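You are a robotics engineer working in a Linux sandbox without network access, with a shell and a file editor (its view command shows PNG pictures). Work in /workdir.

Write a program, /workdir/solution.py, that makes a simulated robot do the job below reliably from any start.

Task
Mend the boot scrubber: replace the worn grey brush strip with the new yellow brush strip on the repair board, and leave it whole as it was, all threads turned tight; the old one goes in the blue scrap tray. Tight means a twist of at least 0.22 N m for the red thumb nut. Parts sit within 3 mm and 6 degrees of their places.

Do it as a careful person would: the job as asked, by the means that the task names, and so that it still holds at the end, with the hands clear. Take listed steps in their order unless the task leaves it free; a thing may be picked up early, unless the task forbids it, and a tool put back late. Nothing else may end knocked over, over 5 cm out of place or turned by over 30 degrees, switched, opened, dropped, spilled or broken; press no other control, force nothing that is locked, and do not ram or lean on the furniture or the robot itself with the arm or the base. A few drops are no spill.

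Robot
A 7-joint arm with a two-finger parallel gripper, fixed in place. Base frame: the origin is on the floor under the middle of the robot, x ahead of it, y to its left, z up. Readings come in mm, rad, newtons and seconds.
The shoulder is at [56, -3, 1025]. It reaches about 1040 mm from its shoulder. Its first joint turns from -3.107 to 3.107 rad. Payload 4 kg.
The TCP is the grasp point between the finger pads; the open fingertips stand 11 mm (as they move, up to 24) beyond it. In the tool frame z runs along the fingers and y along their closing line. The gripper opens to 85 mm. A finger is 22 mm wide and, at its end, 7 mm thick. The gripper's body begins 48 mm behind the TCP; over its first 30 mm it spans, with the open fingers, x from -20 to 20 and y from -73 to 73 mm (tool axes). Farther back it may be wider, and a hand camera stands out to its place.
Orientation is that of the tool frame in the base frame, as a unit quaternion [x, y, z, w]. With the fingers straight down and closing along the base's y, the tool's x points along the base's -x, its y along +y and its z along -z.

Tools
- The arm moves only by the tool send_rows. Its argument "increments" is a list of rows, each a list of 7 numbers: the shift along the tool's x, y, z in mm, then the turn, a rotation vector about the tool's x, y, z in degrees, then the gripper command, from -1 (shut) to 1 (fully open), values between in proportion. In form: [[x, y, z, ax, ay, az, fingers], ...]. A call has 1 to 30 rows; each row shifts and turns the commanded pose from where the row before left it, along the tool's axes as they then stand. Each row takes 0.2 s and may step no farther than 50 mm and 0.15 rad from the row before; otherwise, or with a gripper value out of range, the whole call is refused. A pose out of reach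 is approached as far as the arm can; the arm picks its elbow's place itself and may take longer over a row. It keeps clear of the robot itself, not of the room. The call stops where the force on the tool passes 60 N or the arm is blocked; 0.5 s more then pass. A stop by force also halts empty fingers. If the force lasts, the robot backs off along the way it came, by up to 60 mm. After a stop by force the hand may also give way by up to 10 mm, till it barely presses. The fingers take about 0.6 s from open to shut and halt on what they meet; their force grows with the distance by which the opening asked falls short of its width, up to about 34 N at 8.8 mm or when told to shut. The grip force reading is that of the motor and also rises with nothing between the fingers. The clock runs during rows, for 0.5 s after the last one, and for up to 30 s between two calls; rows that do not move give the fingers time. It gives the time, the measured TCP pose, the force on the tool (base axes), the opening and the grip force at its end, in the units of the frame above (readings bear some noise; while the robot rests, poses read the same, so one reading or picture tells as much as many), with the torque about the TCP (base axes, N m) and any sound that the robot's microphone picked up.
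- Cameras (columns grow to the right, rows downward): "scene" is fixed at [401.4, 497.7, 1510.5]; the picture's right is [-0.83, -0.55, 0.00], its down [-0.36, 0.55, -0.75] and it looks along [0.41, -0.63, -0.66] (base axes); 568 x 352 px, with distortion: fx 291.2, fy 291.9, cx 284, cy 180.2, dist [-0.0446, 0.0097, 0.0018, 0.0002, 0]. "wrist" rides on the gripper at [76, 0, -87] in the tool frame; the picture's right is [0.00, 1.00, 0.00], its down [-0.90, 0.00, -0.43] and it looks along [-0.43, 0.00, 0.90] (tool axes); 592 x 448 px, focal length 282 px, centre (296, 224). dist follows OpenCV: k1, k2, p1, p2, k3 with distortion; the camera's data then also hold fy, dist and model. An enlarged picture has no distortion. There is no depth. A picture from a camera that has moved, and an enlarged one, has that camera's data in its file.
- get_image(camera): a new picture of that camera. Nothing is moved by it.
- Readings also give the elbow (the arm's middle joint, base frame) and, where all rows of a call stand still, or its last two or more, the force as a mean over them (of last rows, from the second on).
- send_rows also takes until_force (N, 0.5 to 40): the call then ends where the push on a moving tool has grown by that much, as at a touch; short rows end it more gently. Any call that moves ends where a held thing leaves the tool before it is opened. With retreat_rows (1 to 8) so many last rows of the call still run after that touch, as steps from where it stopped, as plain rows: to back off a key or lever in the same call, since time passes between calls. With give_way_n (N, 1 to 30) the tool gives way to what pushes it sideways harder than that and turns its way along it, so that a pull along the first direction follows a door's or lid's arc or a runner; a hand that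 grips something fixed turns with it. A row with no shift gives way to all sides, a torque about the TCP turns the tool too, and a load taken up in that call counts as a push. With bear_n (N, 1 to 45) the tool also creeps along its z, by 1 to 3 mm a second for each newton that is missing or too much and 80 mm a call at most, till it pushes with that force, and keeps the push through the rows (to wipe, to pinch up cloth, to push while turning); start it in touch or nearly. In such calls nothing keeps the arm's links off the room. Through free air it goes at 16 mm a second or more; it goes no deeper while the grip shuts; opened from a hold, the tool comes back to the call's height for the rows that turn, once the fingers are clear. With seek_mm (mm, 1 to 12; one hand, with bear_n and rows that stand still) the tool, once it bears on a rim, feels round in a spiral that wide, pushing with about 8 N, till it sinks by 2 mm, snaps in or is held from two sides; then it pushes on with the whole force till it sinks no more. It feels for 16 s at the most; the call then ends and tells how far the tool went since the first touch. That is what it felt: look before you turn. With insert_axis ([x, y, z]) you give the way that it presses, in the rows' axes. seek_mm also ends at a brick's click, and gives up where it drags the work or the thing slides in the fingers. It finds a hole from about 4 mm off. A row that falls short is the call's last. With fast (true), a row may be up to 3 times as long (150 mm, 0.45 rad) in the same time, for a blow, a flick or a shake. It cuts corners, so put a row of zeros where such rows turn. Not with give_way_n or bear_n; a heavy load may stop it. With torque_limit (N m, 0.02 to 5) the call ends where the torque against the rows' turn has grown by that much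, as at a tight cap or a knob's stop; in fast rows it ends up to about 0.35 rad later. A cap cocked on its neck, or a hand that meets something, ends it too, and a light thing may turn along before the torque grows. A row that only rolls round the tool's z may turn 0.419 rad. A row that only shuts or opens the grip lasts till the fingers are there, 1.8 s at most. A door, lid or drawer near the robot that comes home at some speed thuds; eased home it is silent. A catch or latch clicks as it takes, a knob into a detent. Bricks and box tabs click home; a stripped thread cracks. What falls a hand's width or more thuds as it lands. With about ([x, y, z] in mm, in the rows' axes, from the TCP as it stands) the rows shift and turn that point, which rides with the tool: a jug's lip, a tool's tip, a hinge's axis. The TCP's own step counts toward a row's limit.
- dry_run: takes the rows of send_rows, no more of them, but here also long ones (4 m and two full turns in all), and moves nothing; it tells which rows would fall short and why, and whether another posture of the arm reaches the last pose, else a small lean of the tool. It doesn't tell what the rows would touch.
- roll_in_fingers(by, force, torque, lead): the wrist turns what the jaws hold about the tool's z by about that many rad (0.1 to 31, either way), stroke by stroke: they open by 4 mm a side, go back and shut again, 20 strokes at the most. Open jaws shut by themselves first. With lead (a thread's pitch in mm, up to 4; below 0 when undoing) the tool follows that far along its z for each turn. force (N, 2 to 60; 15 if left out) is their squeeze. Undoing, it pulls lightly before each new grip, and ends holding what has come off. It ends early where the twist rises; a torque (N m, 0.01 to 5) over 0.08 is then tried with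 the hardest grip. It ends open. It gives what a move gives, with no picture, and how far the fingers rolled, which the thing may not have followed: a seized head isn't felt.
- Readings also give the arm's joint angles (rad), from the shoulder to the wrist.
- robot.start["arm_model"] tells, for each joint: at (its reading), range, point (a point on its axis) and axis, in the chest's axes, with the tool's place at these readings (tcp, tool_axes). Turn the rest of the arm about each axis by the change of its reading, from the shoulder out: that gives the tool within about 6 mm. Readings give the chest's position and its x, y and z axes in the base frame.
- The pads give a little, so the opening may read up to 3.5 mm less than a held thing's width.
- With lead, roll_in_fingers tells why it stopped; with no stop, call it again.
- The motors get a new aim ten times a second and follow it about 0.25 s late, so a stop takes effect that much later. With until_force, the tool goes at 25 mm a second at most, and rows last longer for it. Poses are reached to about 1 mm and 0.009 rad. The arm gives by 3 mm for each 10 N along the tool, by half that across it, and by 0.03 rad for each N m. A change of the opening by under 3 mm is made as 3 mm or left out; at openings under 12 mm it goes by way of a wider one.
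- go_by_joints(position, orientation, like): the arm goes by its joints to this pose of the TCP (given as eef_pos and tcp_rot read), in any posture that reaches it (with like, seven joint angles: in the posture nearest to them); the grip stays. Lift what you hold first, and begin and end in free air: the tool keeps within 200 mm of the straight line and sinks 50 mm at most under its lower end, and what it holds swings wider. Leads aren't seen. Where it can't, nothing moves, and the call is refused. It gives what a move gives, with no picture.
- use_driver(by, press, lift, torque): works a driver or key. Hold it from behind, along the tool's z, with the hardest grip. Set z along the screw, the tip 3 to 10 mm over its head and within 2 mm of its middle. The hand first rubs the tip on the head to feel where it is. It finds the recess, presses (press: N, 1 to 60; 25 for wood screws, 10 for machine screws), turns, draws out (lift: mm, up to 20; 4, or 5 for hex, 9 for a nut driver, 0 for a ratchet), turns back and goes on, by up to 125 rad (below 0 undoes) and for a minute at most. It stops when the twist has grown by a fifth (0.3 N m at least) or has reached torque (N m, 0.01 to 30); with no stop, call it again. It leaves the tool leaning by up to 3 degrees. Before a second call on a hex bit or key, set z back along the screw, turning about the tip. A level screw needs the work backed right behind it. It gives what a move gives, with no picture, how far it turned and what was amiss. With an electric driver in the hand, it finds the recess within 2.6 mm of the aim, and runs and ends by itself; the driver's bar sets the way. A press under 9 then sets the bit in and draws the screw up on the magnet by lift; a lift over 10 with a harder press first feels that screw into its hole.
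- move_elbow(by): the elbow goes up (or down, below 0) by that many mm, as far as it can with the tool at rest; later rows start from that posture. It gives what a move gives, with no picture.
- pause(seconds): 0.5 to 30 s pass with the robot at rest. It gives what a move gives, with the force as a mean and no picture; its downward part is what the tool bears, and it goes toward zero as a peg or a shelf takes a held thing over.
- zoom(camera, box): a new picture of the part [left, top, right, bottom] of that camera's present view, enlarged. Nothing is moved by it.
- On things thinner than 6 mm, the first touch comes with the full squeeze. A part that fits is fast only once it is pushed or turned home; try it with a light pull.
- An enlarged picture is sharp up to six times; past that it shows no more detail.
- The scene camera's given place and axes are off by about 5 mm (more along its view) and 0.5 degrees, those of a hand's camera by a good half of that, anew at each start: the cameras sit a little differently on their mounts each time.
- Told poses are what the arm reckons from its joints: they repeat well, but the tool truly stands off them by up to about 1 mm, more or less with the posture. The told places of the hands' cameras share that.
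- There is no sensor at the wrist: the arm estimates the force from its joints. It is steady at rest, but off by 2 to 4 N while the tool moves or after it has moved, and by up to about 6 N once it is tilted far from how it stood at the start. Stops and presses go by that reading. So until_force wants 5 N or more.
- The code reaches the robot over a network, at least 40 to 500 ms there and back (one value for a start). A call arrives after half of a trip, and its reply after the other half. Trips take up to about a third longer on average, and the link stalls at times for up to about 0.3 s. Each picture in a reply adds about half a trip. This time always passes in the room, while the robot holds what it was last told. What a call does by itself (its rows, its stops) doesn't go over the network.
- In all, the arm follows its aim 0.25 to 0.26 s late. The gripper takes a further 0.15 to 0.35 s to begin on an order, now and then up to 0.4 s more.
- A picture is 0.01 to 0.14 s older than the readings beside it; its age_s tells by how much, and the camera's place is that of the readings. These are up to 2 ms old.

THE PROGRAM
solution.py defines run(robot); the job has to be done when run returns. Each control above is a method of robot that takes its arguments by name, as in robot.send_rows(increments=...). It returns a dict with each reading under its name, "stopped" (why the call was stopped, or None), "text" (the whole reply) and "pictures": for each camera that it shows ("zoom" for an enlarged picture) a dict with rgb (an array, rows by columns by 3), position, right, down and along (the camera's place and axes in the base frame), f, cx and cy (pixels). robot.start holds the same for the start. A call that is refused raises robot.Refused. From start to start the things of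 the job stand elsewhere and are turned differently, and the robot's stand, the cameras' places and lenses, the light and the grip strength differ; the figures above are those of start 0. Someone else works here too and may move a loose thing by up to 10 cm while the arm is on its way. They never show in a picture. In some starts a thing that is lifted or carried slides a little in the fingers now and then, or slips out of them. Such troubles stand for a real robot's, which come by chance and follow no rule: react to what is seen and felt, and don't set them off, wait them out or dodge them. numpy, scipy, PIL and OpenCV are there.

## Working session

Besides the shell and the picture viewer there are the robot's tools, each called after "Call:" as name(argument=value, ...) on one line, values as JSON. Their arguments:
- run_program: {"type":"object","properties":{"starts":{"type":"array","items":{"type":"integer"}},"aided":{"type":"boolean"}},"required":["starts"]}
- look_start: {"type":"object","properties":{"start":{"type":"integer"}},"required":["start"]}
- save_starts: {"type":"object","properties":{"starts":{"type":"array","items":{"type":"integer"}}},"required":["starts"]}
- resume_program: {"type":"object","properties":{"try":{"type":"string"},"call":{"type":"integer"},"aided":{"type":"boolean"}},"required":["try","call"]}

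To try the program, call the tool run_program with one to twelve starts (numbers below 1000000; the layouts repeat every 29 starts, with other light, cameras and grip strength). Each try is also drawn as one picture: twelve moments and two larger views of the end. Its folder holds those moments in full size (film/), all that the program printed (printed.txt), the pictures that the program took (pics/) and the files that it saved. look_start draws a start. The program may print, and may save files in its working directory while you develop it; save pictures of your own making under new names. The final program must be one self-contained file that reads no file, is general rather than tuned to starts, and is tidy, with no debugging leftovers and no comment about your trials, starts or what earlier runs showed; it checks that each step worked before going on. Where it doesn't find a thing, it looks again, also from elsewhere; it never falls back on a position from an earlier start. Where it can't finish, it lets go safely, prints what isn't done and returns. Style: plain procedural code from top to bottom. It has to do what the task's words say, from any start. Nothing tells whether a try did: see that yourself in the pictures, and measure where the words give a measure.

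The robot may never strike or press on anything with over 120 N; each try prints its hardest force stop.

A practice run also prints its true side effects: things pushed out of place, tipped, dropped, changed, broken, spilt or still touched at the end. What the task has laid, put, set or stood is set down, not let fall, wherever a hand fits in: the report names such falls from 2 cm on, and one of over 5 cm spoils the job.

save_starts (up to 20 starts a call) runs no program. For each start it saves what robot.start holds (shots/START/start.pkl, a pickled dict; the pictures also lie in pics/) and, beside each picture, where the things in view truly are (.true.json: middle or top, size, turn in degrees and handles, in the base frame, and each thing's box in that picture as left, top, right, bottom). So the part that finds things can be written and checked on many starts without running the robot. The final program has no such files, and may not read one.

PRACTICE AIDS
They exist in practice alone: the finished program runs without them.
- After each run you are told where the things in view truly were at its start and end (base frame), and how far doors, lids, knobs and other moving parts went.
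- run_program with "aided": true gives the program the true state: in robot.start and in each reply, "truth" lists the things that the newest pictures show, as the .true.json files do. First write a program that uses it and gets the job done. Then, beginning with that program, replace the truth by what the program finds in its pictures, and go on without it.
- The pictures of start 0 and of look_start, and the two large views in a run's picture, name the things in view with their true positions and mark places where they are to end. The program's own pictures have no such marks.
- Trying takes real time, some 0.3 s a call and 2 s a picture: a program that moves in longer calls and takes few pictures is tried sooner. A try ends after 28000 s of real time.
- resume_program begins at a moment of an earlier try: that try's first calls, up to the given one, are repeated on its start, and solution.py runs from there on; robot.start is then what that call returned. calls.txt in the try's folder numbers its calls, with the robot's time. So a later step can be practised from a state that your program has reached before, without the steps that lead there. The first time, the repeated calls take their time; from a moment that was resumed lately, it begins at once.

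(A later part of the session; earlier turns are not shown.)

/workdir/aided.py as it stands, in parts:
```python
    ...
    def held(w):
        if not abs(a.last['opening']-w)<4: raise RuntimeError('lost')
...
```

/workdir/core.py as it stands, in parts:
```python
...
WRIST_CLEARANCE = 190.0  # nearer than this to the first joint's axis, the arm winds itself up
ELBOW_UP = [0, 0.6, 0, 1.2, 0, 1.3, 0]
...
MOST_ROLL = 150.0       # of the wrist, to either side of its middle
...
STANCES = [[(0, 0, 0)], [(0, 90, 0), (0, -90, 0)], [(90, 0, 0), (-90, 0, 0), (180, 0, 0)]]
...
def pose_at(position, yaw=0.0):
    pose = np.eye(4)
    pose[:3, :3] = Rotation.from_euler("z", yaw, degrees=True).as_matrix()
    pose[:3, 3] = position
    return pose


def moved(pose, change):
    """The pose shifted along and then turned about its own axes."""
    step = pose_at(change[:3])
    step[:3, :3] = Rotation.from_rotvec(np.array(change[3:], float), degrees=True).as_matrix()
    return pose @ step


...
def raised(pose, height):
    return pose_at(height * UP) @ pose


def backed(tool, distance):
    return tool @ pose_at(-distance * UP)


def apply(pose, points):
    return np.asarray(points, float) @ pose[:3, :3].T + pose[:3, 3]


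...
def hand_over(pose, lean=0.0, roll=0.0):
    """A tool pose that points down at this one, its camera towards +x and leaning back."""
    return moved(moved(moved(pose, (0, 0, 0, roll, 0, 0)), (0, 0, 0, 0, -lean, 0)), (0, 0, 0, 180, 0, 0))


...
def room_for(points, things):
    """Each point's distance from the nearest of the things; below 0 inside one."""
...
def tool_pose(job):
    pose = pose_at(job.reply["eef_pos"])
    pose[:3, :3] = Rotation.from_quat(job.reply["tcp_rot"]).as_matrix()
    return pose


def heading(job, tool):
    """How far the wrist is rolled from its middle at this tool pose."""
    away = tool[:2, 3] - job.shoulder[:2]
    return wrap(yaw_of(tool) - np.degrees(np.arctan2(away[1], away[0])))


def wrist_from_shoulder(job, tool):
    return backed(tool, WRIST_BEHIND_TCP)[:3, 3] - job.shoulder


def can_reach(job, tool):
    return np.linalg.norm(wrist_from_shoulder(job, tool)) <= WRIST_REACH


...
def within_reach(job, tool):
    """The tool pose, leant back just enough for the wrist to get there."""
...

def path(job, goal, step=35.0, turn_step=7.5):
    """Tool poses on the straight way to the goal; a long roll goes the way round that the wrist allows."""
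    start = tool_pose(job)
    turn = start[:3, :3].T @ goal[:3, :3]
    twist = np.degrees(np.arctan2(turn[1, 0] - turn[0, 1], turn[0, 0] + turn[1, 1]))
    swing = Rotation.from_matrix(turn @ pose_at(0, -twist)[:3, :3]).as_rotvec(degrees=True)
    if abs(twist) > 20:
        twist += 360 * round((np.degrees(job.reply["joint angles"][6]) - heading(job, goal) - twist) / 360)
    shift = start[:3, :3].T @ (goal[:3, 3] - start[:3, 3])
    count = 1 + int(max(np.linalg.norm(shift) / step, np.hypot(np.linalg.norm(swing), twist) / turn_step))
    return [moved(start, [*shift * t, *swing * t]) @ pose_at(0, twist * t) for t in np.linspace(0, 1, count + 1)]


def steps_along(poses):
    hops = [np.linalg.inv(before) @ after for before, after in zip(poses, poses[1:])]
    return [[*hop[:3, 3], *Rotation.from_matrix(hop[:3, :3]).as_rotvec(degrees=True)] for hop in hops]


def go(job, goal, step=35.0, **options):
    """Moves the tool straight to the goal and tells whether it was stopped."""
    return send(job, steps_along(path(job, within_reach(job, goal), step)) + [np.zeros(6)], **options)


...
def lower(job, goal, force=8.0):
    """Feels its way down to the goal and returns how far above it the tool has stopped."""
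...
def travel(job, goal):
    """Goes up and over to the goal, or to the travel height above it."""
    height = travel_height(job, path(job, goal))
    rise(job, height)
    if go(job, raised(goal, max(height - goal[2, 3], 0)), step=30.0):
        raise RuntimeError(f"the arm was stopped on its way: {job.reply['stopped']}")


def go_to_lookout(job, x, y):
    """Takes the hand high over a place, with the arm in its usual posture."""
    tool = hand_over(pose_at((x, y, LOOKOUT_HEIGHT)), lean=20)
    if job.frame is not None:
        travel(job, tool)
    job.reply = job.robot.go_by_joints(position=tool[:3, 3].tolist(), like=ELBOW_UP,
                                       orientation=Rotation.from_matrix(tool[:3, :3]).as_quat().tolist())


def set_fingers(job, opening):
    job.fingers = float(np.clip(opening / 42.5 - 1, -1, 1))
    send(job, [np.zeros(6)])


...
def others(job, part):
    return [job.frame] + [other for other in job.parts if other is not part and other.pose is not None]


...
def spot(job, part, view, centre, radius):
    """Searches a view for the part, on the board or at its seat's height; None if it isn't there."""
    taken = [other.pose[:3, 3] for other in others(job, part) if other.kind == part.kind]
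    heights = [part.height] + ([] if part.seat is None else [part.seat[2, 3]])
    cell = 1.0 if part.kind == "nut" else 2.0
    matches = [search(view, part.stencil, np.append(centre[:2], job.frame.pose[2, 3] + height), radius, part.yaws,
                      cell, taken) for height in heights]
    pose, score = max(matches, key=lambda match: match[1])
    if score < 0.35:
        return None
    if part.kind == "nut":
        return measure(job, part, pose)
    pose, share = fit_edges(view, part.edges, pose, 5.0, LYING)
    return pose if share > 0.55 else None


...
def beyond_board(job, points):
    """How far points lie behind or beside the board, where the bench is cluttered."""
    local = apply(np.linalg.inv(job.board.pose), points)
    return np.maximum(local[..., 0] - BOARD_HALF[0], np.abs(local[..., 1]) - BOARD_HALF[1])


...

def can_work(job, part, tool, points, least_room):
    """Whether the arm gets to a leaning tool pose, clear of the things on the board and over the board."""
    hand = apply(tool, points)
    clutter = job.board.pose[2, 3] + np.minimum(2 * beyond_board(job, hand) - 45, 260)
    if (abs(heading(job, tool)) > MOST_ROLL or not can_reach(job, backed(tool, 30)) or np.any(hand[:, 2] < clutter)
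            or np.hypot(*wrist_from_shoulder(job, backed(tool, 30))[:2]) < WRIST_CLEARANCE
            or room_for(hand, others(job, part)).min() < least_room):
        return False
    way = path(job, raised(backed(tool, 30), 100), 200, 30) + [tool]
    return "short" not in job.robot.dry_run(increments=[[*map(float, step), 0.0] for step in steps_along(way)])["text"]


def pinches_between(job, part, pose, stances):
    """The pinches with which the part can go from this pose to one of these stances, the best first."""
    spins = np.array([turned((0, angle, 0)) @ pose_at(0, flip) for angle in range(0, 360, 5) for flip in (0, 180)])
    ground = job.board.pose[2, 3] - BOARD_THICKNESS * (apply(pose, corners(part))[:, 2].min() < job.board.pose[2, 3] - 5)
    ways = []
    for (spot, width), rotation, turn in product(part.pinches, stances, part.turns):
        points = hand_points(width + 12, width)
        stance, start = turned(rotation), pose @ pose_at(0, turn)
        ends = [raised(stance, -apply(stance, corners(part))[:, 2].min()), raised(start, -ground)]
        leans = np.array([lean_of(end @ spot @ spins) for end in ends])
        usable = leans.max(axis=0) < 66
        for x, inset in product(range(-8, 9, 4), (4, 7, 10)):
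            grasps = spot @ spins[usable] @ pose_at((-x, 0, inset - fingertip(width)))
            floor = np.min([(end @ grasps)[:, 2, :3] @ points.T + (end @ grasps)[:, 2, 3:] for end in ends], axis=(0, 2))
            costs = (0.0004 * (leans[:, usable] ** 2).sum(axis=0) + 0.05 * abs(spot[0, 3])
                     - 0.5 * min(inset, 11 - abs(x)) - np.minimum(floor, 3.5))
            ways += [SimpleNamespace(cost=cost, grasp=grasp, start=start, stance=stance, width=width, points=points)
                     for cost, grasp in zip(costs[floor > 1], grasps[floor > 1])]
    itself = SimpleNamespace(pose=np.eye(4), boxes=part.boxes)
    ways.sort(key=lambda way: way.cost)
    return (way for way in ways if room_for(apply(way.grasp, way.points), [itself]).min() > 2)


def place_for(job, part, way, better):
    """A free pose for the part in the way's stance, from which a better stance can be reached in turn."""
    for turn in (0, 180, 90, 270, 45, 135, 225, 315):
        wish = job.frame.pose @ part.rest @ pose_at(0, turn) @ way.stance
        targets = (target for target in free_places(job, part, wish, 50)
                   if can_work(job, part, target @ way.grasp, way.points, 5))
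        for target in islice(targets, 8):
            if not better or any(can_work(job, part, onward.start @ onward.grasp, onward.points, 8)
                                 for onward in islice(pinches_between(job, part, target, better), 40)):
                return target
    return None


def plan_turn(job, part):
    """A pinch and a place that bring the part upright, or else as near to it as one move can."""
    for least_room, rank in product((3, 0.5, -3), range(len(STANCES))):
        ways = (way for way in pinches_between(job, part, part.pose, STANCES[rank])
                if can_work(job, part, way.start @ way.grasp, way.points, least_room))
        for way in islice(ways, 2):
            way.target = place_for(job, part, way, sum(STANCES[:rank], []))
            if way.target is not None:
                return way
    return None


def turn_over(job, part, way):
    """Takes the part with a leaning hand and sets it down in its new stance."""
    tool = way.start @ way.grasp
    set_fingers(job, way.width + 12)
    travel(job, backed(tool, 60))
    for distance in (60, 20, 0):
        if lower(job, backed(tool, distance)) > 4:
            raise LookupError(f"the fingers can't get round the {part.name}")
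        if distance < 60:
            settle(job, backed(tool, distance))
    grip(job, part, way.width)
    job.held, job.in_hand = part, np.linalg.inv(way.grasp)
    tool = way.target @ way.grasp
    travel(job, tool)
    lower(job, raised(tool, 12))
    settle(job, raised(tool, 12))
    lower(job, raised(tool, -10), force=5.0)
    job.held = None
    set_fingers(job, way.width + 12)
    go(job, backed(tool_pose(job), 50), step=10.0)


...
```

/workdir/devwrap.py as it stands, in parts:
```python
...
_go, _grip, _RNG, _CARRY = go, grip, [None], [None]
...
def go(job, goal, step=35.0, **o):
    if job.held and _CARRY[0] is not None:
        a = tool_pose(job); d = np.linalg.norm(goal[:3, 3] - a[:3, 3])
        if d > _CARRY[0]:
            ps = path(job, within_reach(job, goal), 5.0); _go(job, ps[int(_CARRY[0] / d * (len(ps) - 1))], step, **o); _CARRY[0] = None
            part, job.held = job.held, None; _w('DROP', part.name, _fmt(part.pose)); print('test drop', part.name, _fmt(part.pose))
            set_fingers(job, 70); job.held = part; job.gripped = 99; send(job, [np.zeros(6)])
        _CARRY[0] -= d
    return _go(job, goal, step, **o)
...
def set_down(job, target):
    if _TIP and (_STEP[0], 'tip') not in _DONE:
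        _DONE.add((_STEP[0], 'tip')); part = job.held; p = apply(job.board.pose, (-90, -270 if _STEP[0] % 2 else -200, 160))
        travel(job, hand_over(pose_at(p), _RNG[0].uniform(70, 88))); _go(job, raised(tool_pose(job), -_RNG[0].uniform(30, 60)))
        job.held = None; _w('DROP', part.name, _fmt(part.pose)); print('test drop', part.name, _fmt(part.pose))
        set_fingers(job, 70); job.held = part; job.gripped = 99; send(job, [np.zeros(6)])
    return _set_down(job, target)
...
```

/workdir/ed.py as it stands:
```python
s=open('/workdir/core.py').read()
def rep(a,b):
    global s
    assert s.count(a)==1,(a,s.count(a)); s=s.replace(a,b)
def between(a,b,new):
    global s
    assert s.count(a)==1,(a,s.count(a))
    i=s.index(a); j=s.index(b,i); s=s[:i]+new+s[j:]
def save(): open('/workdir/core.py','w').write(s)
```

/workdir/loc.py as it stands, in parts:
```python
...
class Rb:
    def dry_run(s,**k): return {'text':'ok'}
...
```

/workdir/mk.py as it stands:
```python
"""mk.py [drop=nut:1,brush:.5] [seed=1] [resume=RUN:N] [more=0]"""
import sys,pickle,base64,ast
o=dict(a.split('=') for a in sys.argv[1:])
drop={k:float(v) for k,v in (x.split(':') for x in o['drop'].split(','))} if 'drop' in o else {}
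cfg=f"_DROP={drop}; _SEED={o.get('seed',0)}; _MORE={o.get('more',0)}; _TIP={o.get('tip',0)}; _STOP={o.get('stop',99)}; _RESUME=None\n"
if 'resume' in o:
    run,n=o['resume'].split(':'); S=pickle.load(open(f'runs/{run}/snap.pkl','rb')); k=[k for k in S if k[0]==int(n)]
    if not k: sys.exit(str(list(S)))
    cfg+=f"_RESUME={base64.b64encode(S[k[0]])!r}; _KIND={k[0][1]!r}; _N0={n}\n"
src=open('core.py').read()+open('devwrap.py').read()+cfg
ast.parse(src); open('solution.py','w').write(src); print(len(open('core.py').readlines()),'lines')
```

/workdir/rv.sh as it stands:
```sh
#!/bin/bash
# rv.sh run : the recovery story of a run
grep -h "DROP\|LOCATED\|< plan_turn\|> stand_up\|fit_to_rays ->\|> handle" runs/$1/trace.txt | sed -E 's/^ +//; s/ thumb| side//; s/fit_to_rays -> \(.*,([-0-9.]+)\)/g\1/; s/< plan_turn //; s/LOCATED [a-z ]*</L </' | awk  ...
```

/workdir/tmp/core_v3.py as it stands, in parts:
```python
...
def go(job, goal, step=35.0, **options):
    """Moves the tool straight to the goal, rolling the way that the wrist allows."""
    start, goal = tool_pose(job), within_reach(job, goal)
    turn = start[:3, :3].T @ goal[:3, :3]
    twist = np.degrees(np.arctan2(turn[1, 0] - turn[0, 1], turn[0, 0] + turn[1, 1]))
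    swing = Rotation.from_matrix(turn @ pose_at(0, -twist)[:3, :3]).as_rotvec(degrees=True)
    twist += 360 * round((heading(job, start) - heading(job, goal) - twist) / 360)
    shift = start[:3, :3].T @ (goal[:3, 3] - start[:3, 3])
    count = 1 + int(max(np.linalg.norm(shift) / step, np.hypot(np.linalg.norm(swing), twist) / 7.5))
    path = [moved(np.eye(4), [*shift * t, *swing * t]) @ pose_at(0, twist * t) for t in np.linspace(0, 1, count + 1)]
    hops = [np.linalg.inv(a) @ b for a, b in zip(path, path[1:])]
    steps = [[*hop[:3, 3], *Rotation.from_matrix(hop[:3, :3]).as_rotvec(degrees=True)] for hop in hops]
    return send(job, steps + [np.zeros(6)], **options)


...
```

Call:
run_program(starts=[12,23,9], aided=true)

```text
start 12: the program ran to its end; ended at 290 s after 150 calls; force stops 0; side effects: none; picture: runs/029_start12/film.png
truly, at the start (base frame, mm): yellow brush strip middle [569.0, -40.0, 786.0], turned -90.0 degrees; yellow brush strip middle [625.0, 135.0, 778.0], turned 0.0 degrees; yellow brush strip middle [677.0, -40.0, 786.0], turned -90.0 degrees; yellow brush strip middle [731.0, -40.0, 786.0], turned -90.0 degrees; black side brush middle [650.0, 44.0, 821.0], turned -90.0 degrees; black side brush middle [650.0, -125.0, 821.0], turned 90.0 degrees; red thumb nut middle [650.0, 55.0, 865.0], turned -90.0 degrees; red thumb nut middle [650.0, -135.0, 865.0], turned -90.0 degrees; worn grey brush strip middle [623.0, -40.0, 785.0], turned -90.0 degrees; scrap tray top [625.0, 238.0, 763.0], turned -90.0 degrees; boot scrubber frame middle [650.0, -40.0, 813.0], turned -90.0 degrees; repair board middle [625.0, -40.0, 754.0], turned -90.0 degrees
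truly, at the end (base frame, mm): yellow brush strip middle [569.0, -40.0, 786.0], turned -90.0 degrees; yellow brush strip middle [625.0, 135.0, 778.0], turned 0.0 degrees; yellow brush strip middle [677.0, -40.0, 786.0], turned -90.0 degrees; yellow brush strip middle [731.0, -40.0, 786.0], turned -90.0 degrees; black side brush middle [650.0, 44.0, 821.0], turned -90.0 degrees; black side brush middle [650.0, -125.0, 821.0], turned 90.0 degrees; red thumb nut middle [650.0, 55.0, 865.0], turned -90.0 degrees; red thumb nut middle [622.0, -225.0, 767.0], turned -38.0 degrees; worn grey brush strip middle [623.0, -40.0, 785.0], turned -90.0 degrees; scrap tray top [625.0, 238.0, 763.0], turned -90.0 degrees; boot scrubber frame middle [650.0, -40.0, 813.0], turned -90.0 degrees; repair board middle [625.0, -40.0, 754.0], turned -90.0 degrees; blue scrap tray middle [625.0, 238.0, 774.0], turned -90.0 degrees
test drop right thumb nut <541.3 -310.5 885.0|104.1 41.0 -69.9>
Trying again: the right thumb nut slipped out of the fingers.
Stopped: it found no way there; nothing moved. Not done: take off the thumb nuts; take off the side brushes; pick out the worn strip; lay the worn strip in the scrap tray; fit the new strip; put back the side brushes; screw on and tighten the thumb nuts; check the scrubber.
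calls 150 time 290.3

start 23: the program ran to its end; ended at 1089 s after 580 calls; force stops 0; side effects: none; picture: runs/029_start23/film.png
truly, at the start (base frame, mm): yellow brush strip middle [519.0, -140.0, 786.0], turned -90.0 degrees; yellow brush strip middle [499.0, 55.0, 778.0], turned -5.0 degrees; yellow brush strip middle [627.0, -140.0, 786.0], turned -90.0 degrees; yellow brush strip middle [681.0, -140.0, 786.0], turned -90.0 degrees; black side brush middle [600.0, -56.0, 821.0], turned -90.0 degrees; black side brush middle [600.0, -225.0, 821.0], turned 90.0 degrees; red thumb nut middle [600.0, -45.0, 865.0], turned -90.0 degrees; red thumb nut middle [600.0, -235.0, 865.0], turned -90.0 degrees; worn grey brush strip middle [573.0, -140.0, 785.0], turned -90.0 degrees; scrap tray top [575.0, 138.0, 763.0], turned -90.0 degrees; blue scrap tray middle [575.0, 138.0, 774.0], turned -90.0 degrees; yellow duster middle [498.0, 329.0, 767.0], its own corners [[406.0, 363.0, 751.0], [408.0, 280.0, 759.0], [590.0, 327.0, 751.0], [509.0, 434.0, 751.0]], 28% lying open
truly, at the end (base frame, mm): yellow brush strip middle [519.0, -140.0, 786.0], turned -90.0 degrees; yellow brush strip middle [499.0, 55.0, 778.0], turned -5.0 degrees; yellow brush strip middle [627.0, -140.0, 786.0], turned -90.0 degrees; yellow brush strip middle [681.0, -140.0, 786.0], turned -90.0 degrees; black side brush middle [600.0, -56.0, 821.0], turned -90.0 degrees; black side brush middle [600.0, -224.0, 821.0], turned 89.0 degrees; red thumb nut middle [453.0, -14.0, 767.0], turned -46.0 degrees; red thumb nut middle [567.0, -320.0, 767.0], turned -134.0 degrees; worn grey brush strip middle [573.0, -140.0, 785.0], turned -90.0 degrees; scrap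 tray top [575.0, 138.0, 763.0], turned -90.0 degrees; boot scrubber frame middle [600.0, -140.0, 813.0], turned -90.0 degrees; repair board middle [575.0, -140.0, 754.0], turned -90.0 degrees; blue scrap tray middle [575.0, 138.0, 774.0], turned -90.0 degrees
test drop right thumb nut <491.7 -411.4 871.5|103.1 51.9 -73.4>
Trying again: the right thumb nut slipped out of the fingers.
Trying again: the fingers missed the right thumb nut.
test drop left thumb nut <490.2 -341.1 870.7|100.2 33.6 -72.0>
Trying again: the left thumb nut slipped out of the fingers.
Trying again: the left thumb nut slipped out of the fingers.
Stopped: test end. Not done: take off the side brushes; pick out the worn strip; lay the worn strip in the scrap tray; fit the new strip; put back the side brushes; screw on and tighten the thumb nuts; check the scrubber.
calls 580 time 1089.2

start 9: the program ran to its end; ended at 884 s after 430 calls; force stops 0; side effects: none; picture: runs/029_start9/film.png
truly, at the start (base frame, mm): yellow brush strip middle [569.0, -140.0, 786.0], turned -90.0 degrees; yellow brush strip middle [541.0, 60.0, 778.0], turned -178.0 degrees; yellow brush strip middle [677.0, -140.0, 786.0], turned -90.0 degrees; yellow brush strip middle [731.0, -140.0, 786.0], turned -90.0 degrees; black side brush middle [650.0, -56.0, 821.0], turned -90.0 degrees; black side brush middle [650.0, -225.0, 821.0], turned 90.0 degrees; red thumb nut middle [650.0, -45.0, 865.0], turned -90.0 degrees; red thumb nut middle [650.0, -235.0, 865.0], turned -90.0 degrees; worn grey brush strip middle [623.0, -140.0, 785.0], turned -90.0 degrees; scrap tray top [625.0, 138.0, 763.0], turned -90.0 degrees; boot scrubber frame middle [650.0, -140.0, 813.0], turned -90.0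 degrees; repair board middle [625.0, -140.0, 754.0], turned -90.0 degrees; blue scrap tray middle [625.0, 138.0, 774.0], turned -90.0 degrees
truly, at the end (base frame, mm): yellow brush strip middle [569.0, -140.0, 786.0], turned -90.0 degrees; yellow brush strip middle [541.0, 60.0, 778.0], turned -178.0 degrees; yellow brush strip middle [677.0, -140.0, 786.0], turned -90.0 degrees; yellow brush strip middle [731.0, -140.0, 786.0], turned -90.0 degrees; black side brush middle [650.0, -56.0, 821.0], turned -90.0 degrees; black side brush middle [650.0, -225.0, 821.0], turned 90.0 degrees; red thumb nut middle [506.0, -75.0, 767.0], turned 31.0 degrees; red thumb nut middle [617.0, -321.0, 767.0], turned 160.0 degrees; worn grey brush strip middle [623.0, -140.0, 785.0], turned -90.0 degrees; scrap tray top [625.0, 138.0, 763.0], turned -90.0 degrees; boot scrubber frame middle [650.0, -140.0, 813.0], turned -90.0 degrees; repair board middle [625.0, -140.0, 754.0], turned -90.0 degrees; blue scrap tray middle [625.0, 138.0, 774.0], turned -90.0 degrees
test drop right thumb nut <544.8 -410.3 884.6|110.4 48.4 -63.8>
Trying again: the right thumb nut slipped out of the fingers.
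test drop left thumb nut <543.4 -339.9 865.0|95.2 34.0 -80.7>
Trying again: the left thumb nut slipped out of the fingers.
Stopped: test end. Not done: take off the side brushes; pick out the worn strip; lay the worn strip in the scrap tray; fit the new strip; put back the side brushes; screw on and tighten the thumb nuts; check the scrubber.
calls 430 time 884.2
```

```bash
cd /workdir; for r in 12 23 9; do echo == $r; ./rv.sh 029_start$r 1 24; grep -c short runs/029_start$r/trace.txt; done
```

```text
== 12

> handle right nut put_aside
DROP right nut <541.3 -310.5 885.0|104.1 41.0 -69.9>
g0.96 g0.98
L <540.2 -312.8 777.2|-82.5 -26.8 93.0> c [ 548.6 -311.5  777.6] tilt 93 z 760.2 794.5 | truth [547.0, -311.0, 776.0] 90 [752.0, 800.0] cpu 15
way w34 tool <532.7 -314.8 792.1|-172.6 27.6 -3.5> lean 28 -> <622.7 -225.1 778.0|-0.0 0.0 0.0> lean 65 cost -3.5

0
== 23

> handle right nut put_aside
DROP right nut <491.7 -411.4 871.5|103.1 51.9 -73.4>
g0.94 g0.90
L <458.8 -410.6 759.1|-42.0 0.9 178.9> c [ 459.  -410.6  767.6] tilt 179 z 758.7 776.3 | truth [459.0, -410.0, 767.0] 180 [759.0, 776.0] cpu 16
way w34 tool <445.7 -411.3 781.6|3.3 -63.6 -0.2> lean 64 -> <512.2 -325.2 776.3|-0.0 -90.0 0.0> lean 25 cost -1.9
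g0.94 g0.90
L <425.5 -357.2 759.3|-159.8 -0.8 179.9> c [ 425.6 -357.2  767.8] tilt 179 z 759.1 776.4 | truth [426.0, -357.0, 767.0] 180 [759.0, 776.0] cpu 15
way w34 tool <412.2 -358.4 781.7|5.4 -64.2 -0.2> lean 64 -> <542.2 -325.2 776.3|-0.0 90.0 0.0> lean 25 cost -2.1 g0.93 g0.96
L <540.7 -325.2 776.5|-90.3 0.6 -92.9> c [ 532.3 -325.2  776.9] tilt 93 z 759.5 793.9 | truth [533.0, -325.0, 776.0] 90 [752.0, 800.0] cpu 15
way w34 tool <536.9 -325.4 789.5|179.7 -2.9 -0.6> lean 3 -> <542.2 -325.2 776.3|-0.0 90.0 0.0> lean 0 cost -8.5 g0.94 g0.97
L <543.3 -325.4 775.2|98.9 69.3 99.7> c [ 534.8 -325.3  775.7] tilt 93 z 758.3 792.6 | truth [536.0, -325.0, 775.0] 90 [751.0, 799.0] cpu 16
way w34 tool <536.0 -326.5 788.3|-0.7 -1.6 5.4> lean 6 -> <572.2 -325.3 776.3|-0.0 -90.0 0.0> lean 5 cost -8.1 g0.90 g0.96
L <569.8 -325.3 776.2|-89.4 8.7 93.0> c [ 578.3 -325.2  776.6] tilt 93 z 759.3 793.5 | truth [577.0, -325.0, 776.0] 90 [752.0, 800.0] cpu 15
way w34 tool <561.9 -323.6 791.0|-176.9 27.8 7.1> lean 29 -> <572.2 -325.3 776.4|-0.0 0.0 0.0> lean 65 cost -3.2 g0.95 g0.91
L <573.1 -324.4 775.4|165.5 -0.5 0.4> c [ 573.1 -324.4  766.9] tilt 1 z 758.3 775.6 | truth [573.0, -324.0, 767.0] 0 [759.0, 776.0] cpu 16
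> handle left nut put_aside
DROP left nut <490.2 -341.1 870.7|100.2 33.6 -72.0>
g0.93 g0.90
L <461.0 -340.8 759.8|-37.8 0.1 179.9> c [ 461.1 -340.8  768.3] tilt 180 z 759.7 776.9 | truth [461.0, -341.0, 767.0] 180 [759.0, 776.0] cpu 15
way w34 tool <447.6 -342.5 782.1|7.2 -64.8 0.0> lean 65 -> <432.3 -300.1 776.3|-0.0 -90.0 0.0> lean 25 cost -2.7
g0.90 g0.95
L <428.8 -266.3 775.5|89.7 21.9 -93.7> c [ 437.2 -266.1  776. ] tilt 93 z 758.6 792.8 | truth [436.0, -266.0, 776.0] 90 [758.0, 794.0] cpu 15
way w34 tool <419.2 -264.9 788.1|-171.6 48.0 10.4> lean 49 -> <427.2 -330.1 776.4|-0.0 0.0 0.0> lean 45 cost -2.1 g0.94 g0.92

24
== 9

> handle right nut put_aside
DROP right nut <544.8 -410.3 884.6|110.4 48.4 -63.8>
g0.94 g0.91
L <521.3 -409.6 760.3|-67.3 -0.3 -179.8> c [ 521.3 -409.6  768.8] tilt 180 z 760.2 777.4 | truth [521.0, -410.0, 767.0] 180 [759.0, 776.0] cpu 16
way w34 tool <510.3 -401.3 782.4|-37.5 -65.4 0.1> lean 65 -> <526.0 -329.9 776.4|-0.0 -90.0 0.0> lean 25 cost -3.0 g0.96 g0.96
L <525.2 -329.5 777.7|63.0 -82.5 -62.5> c [ 533.7 -329.5  777.2] tilt 87 z 760.3 794.5 | truth [533.0, -330.0, 775.0] 90 [755.0, 796.0] cpu 15
way w34 tool <520.2 -328.1 790.6|-176.7 21.4 7.1> lean 22 -> <621.0 -324.9 776.5|-0.0 0.0 0.0> lean 65 cost -4.1 g0.94 g0.92
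L <621.5 -323.8 775.7|92.1 -0.0 1.9> c [ 621.2 -323.8  767.2] tilt 2 z 758.5 776.3 | truth [621.0, -324.0, 767.0] 0 [759.0, 776.0] cpu 15
> handle left nut put_aside
DROP left nut <543.4 -339.9 865.0|95.2 34.0 -80.7>
g0.92 g0.92
L <511.1 -339.0 759.8|35.7 -0.5 -179.8> c [ 511.1 -339.   768.3] tilt 179 z 759.6 776.9 | truth [511.0, -339.0, 767.0] 180 [759.0, 776.0] cpu 16
way w34 tool <501.0 -346.3 783.0|35.3 -60.5 0.4> lean 60 -> <486.0 -344.9 776.4|-0.0 -90.0 0.0> lean 30 cost -2.3 g0.90 g0.97
L <485.4 -345.4 776.4|86.8 -55.4 -85.0> c [ 493.9 -345.3  776. ] tilt 87 z 759.0 793.3 | truth [494.0, -345.0, 775.0] 90 [755.0, 796.0] cpu 15
way w34 tool <480.2 -344.5 789.3|-177.0 22.1 4.8> lean 23 -> <506.0 -319.9 776.5|180.0 0.0 0.0> lean 65 cost -3.8 g0.93 g0.92
L <505.2 -319.0 776.0|4.1 -4.0 0.9> c [ 505.8 -318.8  767.5] tilt 4 z 758.4 777.2 | truth [506.0, -319.0, 767.0] 0 [759.0, 776.0] cpu 16

1
```

```bash
cd /workdir && grep -A22 "> turn_over" runs/029_start12/trace.txt | grep "#" | sed -E 's/ n[0-9]+ \[[^]]*\]//; s/ T \[[^]]*\]//' | cut -c1-200;  tail -8 runs/029_start12/trace.txt | cut -c1-250; echo; grep -m1 -A22 "> turn_over" runs/029_start23/trace.txt | grep "#" | sed -E 's/ n[0-9]+ \[[^]]*\]//; s/ T \[[^]]*\]//' | cut -c1-250; grep "go_by\| J " runs/029_start9/trace.txt | sed -E 's/ n[0-9]+ \[[^]]*\]//; s/ T \[[^]]*\]//' | cut -c1-150 | head -20
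```

```text
      #132 t245 <600.0 -80.4 1099.5|0.2 -19.8 -0.3> F [-1.9, -1.5, -1.7] o 46.0 j7 0.19
      #133 t250 <506.3 -321.0 918.5|-172.6 27.7 -3.6> F [-1.5, -1.3, -0.9] o 46.0 j7 -1.51
        #134 t254 <505.4 -321.5 845.4|-172.6 27.7 -3.5> F [-2.2, -0.3, 2.9] o 46.0 j7 -1.33
        #135 t257 <524.3 -317.1 809.4|-172.5 27.7 -3.5> F [-2.1, -1.1, 0.3] o 46.0 j7 -1.29
        #136 t258 <532.7 -314.8 792.3|-172.5 27.7 -3.5> F [-2.5, -1.5, -0.2] o 46.0 j7 -1.26
      #137 t260 <532.5 -314.7 792.0|-172.6 27.7 -3.5> F [-1.7, -0.6, 1.2] o 33.6 j7 -1.26
      #138 t263 <533.4 -315.2 925.6|-172.5 27.7 -3.5> F [-3.0, -0.8, 0.6] o 33.6 j7 -1.59
      #139 t269 <608.1 -225.1 925.1|-0.4 -65.0 -0.0> F [-2.4, -2.4, 2.4] o 33.6 j7 2.77 J [-0.5, 0.7, 0.3, 2.2, -2.3, 1.0, 2.8]
        #140 t275 <607.4 -224.7 796.4|-0.4 -64.9 0.4> F [-2.0, -0.1, 0.7] o 33.6 j7 2.84 J [-0.4, 1.1, 0.4, 2.2, -2.4, 1.4, 2.8]
        #141 t276 <607.4 -224.8 796.6|-0.4 -64.9 0.4> F [-2.0, -0.1, 0.8] o 33.6 j7 2.84 J [-0.4, 1.1, 0.4, 2.2, -2.4, 1.4, 2.8]
      < lower 8.30
      #144 t280 n1 [0.0, 0.0, 0.0, 0.0, 0.0, 0.0] <607.3 -225.5 783.3|0.8 -65.3 -0.7> F [-3.5, -0.6, 0.8] T [-0.06, -0.34, -0.02] o 46.4 j7 2.85 J [-0.4, 1.1, 0.5, 2.2, -2.5, 1.5, 2.8]
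      #145 t282 n7 [0.0, -0.0, -50.0, 0.0, -0.0, -0.0] <562.2 -225.6 804.5|0.8 -65.3 -0.8> F [-1.7, 1.2, 0.8] T [-0.22, -0.27, -0.28] o 46.4 j7 2.86 J [-0.4, 1.1, 0.6, 2.3, -2.4, 1.6, 2.9]
    #146 t284 n6 [104.4, 0.6, -47.9, -0.0, 0.0, -0.0] <562.8 -226.0 919.7|1.0 -65.3 -0.9> F [-1.8, 0.2, 0.8] T [-0.01, -0.18, -0.31] o 46.4 j7 2.68 J [-0.3, 0.8, 0.7, 2.3, -2.2, 1.4, 2.7]
    #147 t287 n9 [151.3, -145.3, -97.3, 0.2, -45.3, 0.4] <601.5 -81.2 1100.5|-0.2 -19.9 0.3> F [-1.6, -2.4, 1.5] T [0.35, -0.23, 0.11] o 46.4 j7 0.76
> let_go 
  #149 t289 n1 [0.0, 0.0, 0.0, 0.0, 0.0, 0.0] <601.4 -81.0 1100.0|-0.2 -19.9 0.3> F [-1.1, -2.2, 1.4] T [0.37, -0.17, 0.08] o 50.4 j7 0.76
  #150 t290 n5 [-96.0, -40.7, 28.1, -0.2, 0.1, -0.1] <519.9 -39.7 1041.1|0.1 -19.7 -0.1> F [0.3, -1.2, 1.6] T [0.29, -0.05, -0.11] o 50.4 j7 0.82 J [1.0, 0.5, 1.6, 1.8, -0.8, 1.1, 0.8]

      #138 t253 <599.7 -80.5 1100.1|-0.1 -20.0 0.0> F [-0.1, 0.7, -1.0] o 46.1 j7 0.17
      #139 t257 <391.8 -414.5 917.7|3.5 -63.5 -0.4> F [2.4, 4.7, -0.4] o 46.1 j7 2.18
        #140 t262 <393.3 -414.7 809.8|3.3 -63.5 -0.2> F [3.4, 3.4, -0.5] o 46.1 j7 2.34
        #141 t264 <426.9 -412.3 790.6|3.3 -63.5 -0.2> F [2.8, 3.1, -1.0] o 46.1 j7 2.37
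        #142 t266 <447.0 -410.9 781.7|3.3 -63.5 -0.2> F [4.2, 4.0, -1.3] o 46.1 j7 2.38
        #143 t267 <445.8 -410.9 782.0|3.3 -63.7 -0.6> F [3.7, 5.1, -0.5] o 46.1 j7 2.39
      #144 t269 <445.8 -411.1 781.9|3.5 -63.7 -0.8> F [3.7, 5.1, -0.5] o 0.0 j7 2.39
  #145 t270 <445.8 -411.1 781.9|3.5 -63.7 -0.8> F [3.7, 5.1, -0.5] o 45.6 j7 2.39
  #146 t272 <409.9 -412.4 799.7|3.5 -63.7 -0.8> F [3.0, 4.6, -1.1] o 45.6 j7 2.41
      #147 t274 <411.1 -412.8 918.1|3.5 -63.7 -0.8> F [3.5, 3.7, 0.4] o 45.6 j7 2.18
      #148 t276 <407.9 -411.0 1003.7|0.1 -19.9 -0.0> F [-0.8, 1.5, -0.5] o 45.6 j7 1.12
      #149 zoom [17, 0, 571, 419]
    #2 t9 <600.6 -79.8 1100.3|0.1 -20.0 0.1> F [-0.2, -0.1, 0.2] o 85.1 j7 0.19 J [-0.2, 0.3, -0.1, 1.4, -0.1, 1.1, 0.2]
    #131 t261 <599.8 -79.9 1100.0|0.0 -20.0 0.0> F [0.1, 0.2, -1.9] o 77.9 j7 0.18 J [-0.2, 0.3, -0.1, 1.4, -0.0, 1.1, 0.2]
    #153 t309 <600.4 -80.4 1099.9|-0.1 -20.0 -0.1> F [-0.5, 0.7, 0.3] o 45.6 j7 0.18 J [-0.2, 0.3, -0.1, 1.4, -0.0, 1.1, 0.2]
    #175 t353 <600.5 -80.1 1099.8|0.0 -20.0 -0.2> F [-0.9, -0.2, -1.2] o 45.6 j7 0.17 J [-0.2, 0.3, -0.1, 1.4, -0.0, 1.1, 0.2]
    #197 t402 <599.9 -80.5 1100.4|-0.1 -20.0 -0.2> F [-0.3, -0.5, -0.1] o 46.0 j7 0.16 J [-0.3, 0.3, -0.1, 1.4, -0.0, 1.1, 0.2]
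      #310 t626 <469.9 -341.0 1004.0|-0.5 -44.8 0.6> F [-1.0, 1.4, 0.8] o 78.3 j7 0.10 J [-1.9, 1.0, -1.6, 1.9, 0.9, 0.6, 0.1]
      #318 t642 <461.0 -170.4 1004.8|0.3 -19.8 -0.3> F [1.1, 0.1, -0.9] o 78.3 j7 -0.25 J [-1.5, 0.6, -1.6, 1.9, 0.7, 1.0, -0.2]
      #320 t644 <469.8 -340.7 1003.5|-0.5 -45.2 0.6> F [-0.2, 1.3, -0.6] o 78.3 j7 0.07 J [-1.9, 1.0, -1.6, 1.9, 1.0, 0.7, 0.1]
    #327 t665 <599.6 -80.4 1099.9|-0.2 -20.0 0.3> F [-0.1, 1.2, 0.0] o 78.3 j7 0.18 J [-0.2, 0.3, -0.1, 1.4, -0.0, 1.1, 0.2]
    #348 t710 <599.7 -80.9 1100.3|0.0 -19.9 0.0> F [0.0, 0.0, 0.3] o 45.6 j7 0.18 J [-0.2, 0.3, -0.1, 1.4, -0.0, 1.1, 0.2]
    #370 t756 <599.7 -80.1 1099.9|-0.1 -19.8 0.1> F [0.0, 0.5, -1.4] o 45.6 j7 0.19 J [-0.2, 0.3, -0.0, 1.4, -0.1, 1.1, 0.2]
    #391 t805 <599.5 -80.3 1099.9|-0.1 -20.0 -0.2> F [-1.1, -0.3, -0.9] o 46.0 j7 0.17 J [-0.2, 0.3, -0.1, 1.4, -0.0, 1.1, 0.2]
```

```bash
cd /workdir && cat > tmp/e.py <<'E'
import sys; sys.path.insert(0,'/workdir')
import ed
ed.rep('''def path(job, goal, step=35.0, turn_step=7.5):''','''def path(job, start, goal, step=35.0, turn_step=7.5):''')
ed.rep('''    start = tool_pose(job)
    turn = start''','''    turn = start''')
ed.rep('np.degrees(job.reply["joint angles"][6]) - heading(job, goal)','heading(job, start) - heading(job, goal)')
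ed.rep('path(job, within_reach(job, goal), step)','path(job, tool_pose(job), within_reach(job, goal), step)')
ed.rep('path(job, goal))','path(job, tool_pose(job), goal))')
ed.between('''    if job.frame is not None:
        travel(job, tool)''','\n\ndef set_fingers','''    if job.frame is not None:
        travel(job, tool)
        job.reply = job.robot.move_elbow(by=300)
    try:
        job.reply = job.robot.go_by_joints(position=tool[:3, 3].tolist(), like=ELBOW_UP,
                                           orientation=Rotation.from_matrix(tool[:3, :3]).as_quat().tolist())
    except job.robot.Refused:
        go(job, tool)
''')
ed.between('def can_work(job','\n\ndef pinches_between','''def can_work(job, part, tools, points, least_room):
    """Whether the arm gets to these leaning tool poses in turn, with room for the hand at the last."""
    tool = tools[-1]
    hand = apply(tool, points)
    clutter = job.board.pose[2, 3] + np.minimum(2 * beyond_board(job, hand) - 45, 260)
    if (abs(heading(job, tool)) > MOST_ROLL or not can_reach(job, backed(tool, 30)) or np.any(hand[:, 2] < clutter)
            or np.hypot(*wrist_from_shoulder(job, backed(tool, 30))[:2]) < WRIST_CLEARANCE
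            or room_for(hand, others(job, part)).min() < least_room):
        return False
    poses = [tool_pose(job)]
    for tool in tools:
        poses += path(job, poses[-1], raised(tool, 130), 200, 40)[1:] + [backed(tool, 30), tool, raised(tool, 130)]
    rows = [[*map(float, step), 0.0] for step in steps_along(poses[:-1])]
    return "short" not in job.robot.dry_run(increments=rows)["text"]
''')
ed.rep('can_work(job, part, target @ way.grasp, way.points, 5)','can_work(job, part, [way.start @ way.grasp, target @ way.grasp], way.points, 5)')
ed.rep('can_work(job, part, onward.start @ onward.grasp, onward.points, 8)','can_work(job, part, [onward.start @ onward.grasp], onward.points, 8)')
ed.between('''        ways = (way for way in pinches_between(job, part, part.pose''','    return None\n\n\ndef turn_over','''        tried = []
        for way in pinches_between(job, part, part.pose, STANCES[rank]):
            tool = way.start @ way.grasp
            if any(np.abs(tool - other)[:3, :3].max() < 0.2 for other in tried):
                continue
            if len(tried) < 6 and can_work(job, part, [tool], way.points, least_room):
                way.target = place_for(job, part, way, sum(STANCES[:rank], []))
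                if way.target is not None:
                    return way
                tried.append(tool)
''')
ed.rep('''    tool = way.target @ way.grasp
    travel(job, tool)
    lower(job, raised(tool, 12))
''','''    for tool in (way.target @ way.grasp, way.start @ way.grasp):
        travel(job, tool)
        if lower(job, raised(tool, 12)) < 8:
            break
''')
ed.save()
s=open('/workdir/devwrap.py').read()
s=s.replace("path(job, within_reach(job, goal), 5.0)","path(job, a, within_reach(job, goal), 5.0)")
s=s.replace("if _TIP and (_STEP[0], 'tip') not in _DONE:","if job.held.kind in _TIP and (_STEP[0], 'tip') not in _DONE:")
s=s.replace("p = apply(job.board.pose, (-90, -270 if _STEP[0] % 2 else -200, 160))\n        travel(job, hand_over(pose_at(p), _RNG[0].uniform(70, 88))); _go(job, raised(tool_pose(job), -_RNG[0].uniform(30, 60)))",
"p = apply(job.board.pose, (-60, -270 if _STEP[0] % 2 else -200, 160))\n        if part.kind == 'nut': travel(job, hand_over(pose_at(p), _RNG[0].uniform(60, 80))); _go(job, raised(tool_pose(job), -_RNG[0].uniform(30, 60)))\n        else: _go(job, moved(raised(tool_pose(job), 30), (0, 0, 0, _RNG[0].choice([-1, 1]) * _RNG[0].uniform(30, 50), 0, 0)))")
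open('/workdir/devwrap.py','w').write(s)
s=open('/workdir/mk.py').read()
s=s.replace("_TIP={o.get('tip',0)}","_TIP={o.get('tip','')!r}")
open('/workdir/mk.py','w').write(s)
E
python3 tmp/e.py; python3 mk.py tip=nut stop=2 seed=2
```

```text
1448 lines
```

Call:
run_program(starts=[12,21], aided=true)

```text
start 12: the program ran to its end; ended at 782 s after 395 calls; force stops 0; side effects: none; picture: runs/030_start12/film.png
truly, at the start (base frame, mm): yellow brush strip middle [569.0, -40.0, 786.0], turned -90.0 degrees; yellow brush strip middle [625.0, 135.0, 778.0], turned 0.0 degrees; yellow brush strip middle [677.0, -40.0, 786.0], turned -90.0 degrees; yellow brush strip middle [731.0, -40.0, 786.0], turned -90.0 degrees; black side brush middle [650.0, 44.0, 821.0], turned -90.0 degrees; black side brush middle [650.0, -125.0, 821.0], turned 90.0 degrees; red thumb nut middle [650.0, 55.0, 865.0], turned -90.0 degrees; red thumb nut middle [650.0, -135.0, 865.0], turned -90.0 degrees; worn grey brush strip middle [623.0, -40.0, 785.0], turned -90.0 degrees; scrap tray top [625.0, 238.0, 763.0], turned -90.0 degrees; boot scrubber frame middle [650.0, -40.0, 813.0], turned -90.0 degrees; repair board middle [625.0, -40.0, 754.0], turned -90.0 degrees
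truly, at the end (base frame, mm): yellow brush strip middle [569.0, -40.0, 786.0], turned -90.0 degrees; yellow brush strip middle [625.0, 135.0, 778.0], turned 0.0 degrees; yellow brush strip middle [677.0, -40.0, 786.0], turned -90.0 degrees; yellow brush strip middle [731.0, -40.0, 786.0], turned -90.0 degrees; black side brush middle [650.0, 44.0, 821.0], turned -90.0 degrees; black side brush middle [650.0, -125.0, 821.0], turned 90.0 degrees; red thumb nut middle [503.0, 84.0, 767.0], turned -135.0 degrees; red thumb nut middle [617.0, -219.0, 767.0], turned -9.0 degrees; worn grey brush strip middle [623.0, -40.0, 785.0], turned -90.0 degrees; scrap tray top [625.0, 238.0, 763.0], turned -90.0 degrees; boot scrubber frame middle [650.0, -40.0, 813.0], turned -90.0 degrees; repair board middle [625.0, -40.0, 754.0], turned -90.0 degrees; blue scrap tray middle [625.0, 238.0, 774.0], turned -90.0 degrees
test drop right thumb nut <571.0 -309.5 873.2|102.1 41.2 -72.5>
Trying again: the right thumb nut slipped out of the fingers.
test drop left thumb nut <572.2 -240.3 884.6|98.4 23.2 -70.4>
Trying again: the left thumb nut slipped out of the fingers.
Stopped: test end. Not done: take off the side brushes; pick out the worn strip; lay the worn strip in the scrap tray; fit the new strip; put back the side brushes; screw on and tighten the thumb nuts; check the scrubber.
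calls 395 time 781.8

start 21: the program ran to its end; ended at 709 s after 346 calls; force stops 0; side effects: none; picture: runs/030_start21/film.png
truly, at the start (base frame, mm): yellow brush strip middle [669.0, -90.0, 786.0], turned -90.0 degrees; yellow brush strip middle [715.0, 97.0, 778.0], turned -174.0 degrees; yellow brush strip middle [777.0, -90.0, 786.0], turned -90.0 degrees; yellow brush strip middle [831.0, -90.0, 786.0], turned -90.0 degrees; black side brush middle [750.0, -6.0, 821.0], turned -90.0 degrees; black side brush middle [750.0, -175.0, 821.0], turned 90.0 degrees; red thumb nut middle [750.0, 5.0, 865.0], turned -90.0 degrees; red thumb nut middle [750.0, -185.0, 865.0], turned -90.0 degrees; worn grey brush strip middle [723.0, -90.0, 785.0], turned -90.0 degrees; scrap tray top [725.0, 188.0, 763.0], turned -90.0 degrees
truly, at the end (base frame, mm): yellow brush strip middle [669.0, -90.0, 786.0], turned -90.0 degrees; yellow brush strip middle [715.0, 97.0, 778.0], turned -174.0 degrees; yellow brush strip middle [777.0, -90.0, 786.0], turned -90.0 degrees; yellow brush strip middle [831.0, -90.0, 786.0], turned -90.0 degrees; black side brush middle [750.0, -7.0, 821.0], turned -89.0 degrees; black side brush middle [750.0, -175.0, 821.0], turned 90.0 degrees; red thumb nut middle [611.0, -26.0, 767.0], turned 16.0 degrees; red thumb nut middle [716.0, -270.0, 767.0], turned 159.0 degrees; worn grey brush strip middle [723.0, -90.0, 785.0], turned -90.0 degrees; scrap tray top [725.0, 188.0, 763.0], turned -90.0 degrees; boot scrubber frame middle [750.0, -90.0, 813.0], turned -90.0 degrees; repair board middle [725.0, -90.0, 754.0], turned -90.0 degrees; blue scrap tray middle [725.0, 188.0, 774.0], turned -90.0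 degrees
test drop right thumb nut <673.3 -359.2 865.5|110.6 41.3 -59.7>
Trying again: the right thumb nut slipped out of the fingers.
test drop left thumb nut <676.4 -289.3 861.2|98.0 28.4 -73.9>
Trying again: the left thumb nut slipped out of the fingers.
Stopped: test end. Not done: take off the side brushes; pick out the worn strip; lay the worn strip in the scrap tray; fit the new strip; put back the side brushes; screw on and tighten the thumb nuts; check the scrubber.
calls 346 time 708.9
```

```bash
cd /workdir; for r in 12 21; do echo == $r; ./rv.sh 030_start$r 1 24; grep -c short runs/030_start$r/trace.txt; done
```

```text
== 12

> handle right nut put_aside
DROP right nut <571.0 -309.5 873.2|102.1 41.2 -72.5>
g0.89 g0.91
L <550.5 -309.7 760.4|-43.2 -0.4 -179.6> c [ 550.4 -309.7  768.9] tilt 179 z 760.3 777.5 | truth [550.0, -309.0, 767.0] 180 [759.0, 776.0] cpu 16
way w34 tool <536.6 -310.1 782.5|1.9 -65.5 -0.1> lean 66 -> <552.7 -290.0 777.9|-0.0 90.0 0.0> lean 25 cost -1.6 g0.92 g0.95
L <552.8 -290.7 776.7|93.6 52.9 95.1> c [ 544.3 -290.6  777.2] tilt 93 z 759.9 794.1 | truth [544.0, -290.0, 775.0] 90 [755.0, 796.0] cpu 16
way w34 tool <558.2 -288.6 791.7|-4.2 27.8 -9.0> lean 29 -> <622.7 -225.0 778.0|180.0 0.0 0.0> lean 65 cost -1.4 g0.92 g0.91
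L <624.2 -223.7 777.1|-86.1 -0.1 -1.2> c [ 624.  -223.8  768.6] tilt 1 z 759.9 777.4 | truth [623.0, -223.0, 767.0] 0 [759.0, 776.0] cpu 17
> handle left nut put_aside
DROP left nut <572.2 -240.3 884.6|98.4 23.2 -70.4>
g0.93 g0.97
L <568.9 -239.7 777.3|-88.8 3.9 93.9> c [ 577.3 -239.5  777.9] tilt 94 z 760.4 794.9 | truth [576.0, -240.0, 776.0] 90 [759.0, 793.0] cpu 14
way w34 tool <557.3 -240.6 787.3|-5.3 -58.7 7.6> lean 59 -> <502.7 -250.0 778.0|-0.0 0.0 0.0> lean 35 cost -3.1 g0.93 g0.91
L <504.6 -250.5 777.1|-159.5 1.2 -0.9> c [ 504.7 -250.3  768.6] tilt 1 z 759.9 777.5 | truth [504.0, -250.0, 767.0] 0 [759.0, 776.0] cpu 15

0
== 21

> handle right nut put_aside
DROP right nut <673.3 -359.2 865.5|110.6 41.3 -59.7>
g0.94 g0.92
L <692.4 -360.5 775.3|-106.2 1.7 -1.4> c [ 692.3 -360.2  766.8] tilt 2 z 758.0 776.0 | truth [692.0, -360.0, 767.0] 0 [759.0, 776.0] cpu 17
> handle left nut put_aside
DROP left nut <676.4 -289.3 861.2|98.0 28.4 -73.9>
g0.90 g0.91
L <645.1 -289.9 759.8|43.3 -0.7 -179.9> c [ 645.  -290.   768.3] tilt 179 z 759.6 777.0 | truth [645.0, -290.0, 767.0] 180 [759.0, 776.0] cpu 17
way w34 tool <632.9 -296.6 781.9|27.7 -65.7 0.7> lean 66 -> <581.0 -85.5 775.9|-0.0 -90.0 0.0> lean 25 cost -2.9 g0.97 g0.96
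L <582.1 -87.1 775.6|-86.4 36.9 95.5> c [590.5 -87.1 776.3] tilt 94 z 758.8 793.1 | truth [590.0, -87.0, 776.0] 90 [757.0, 795.0] cpu 14
way w34 tool <571.3 -88.6 786.8|-8.9 -53.8 12.0> lean 55 -> <606.0 -320.5 776.0|-0.0 0.0 0.0> lean 40 cost -2.2 g0.95 g0.91
L <606.7 -320.6 775.3|-134.6 2.9 -0.9> c [ 606.9 -320.2  766.8] tilt 3 z 757.9 776.2 | truth [607.0, -320.0, 767.0] 0 [759.0, 776.0] cpu 15

0
```

```bash
cd /workdir && python3 mk.py
```

```text
1448 lines
```

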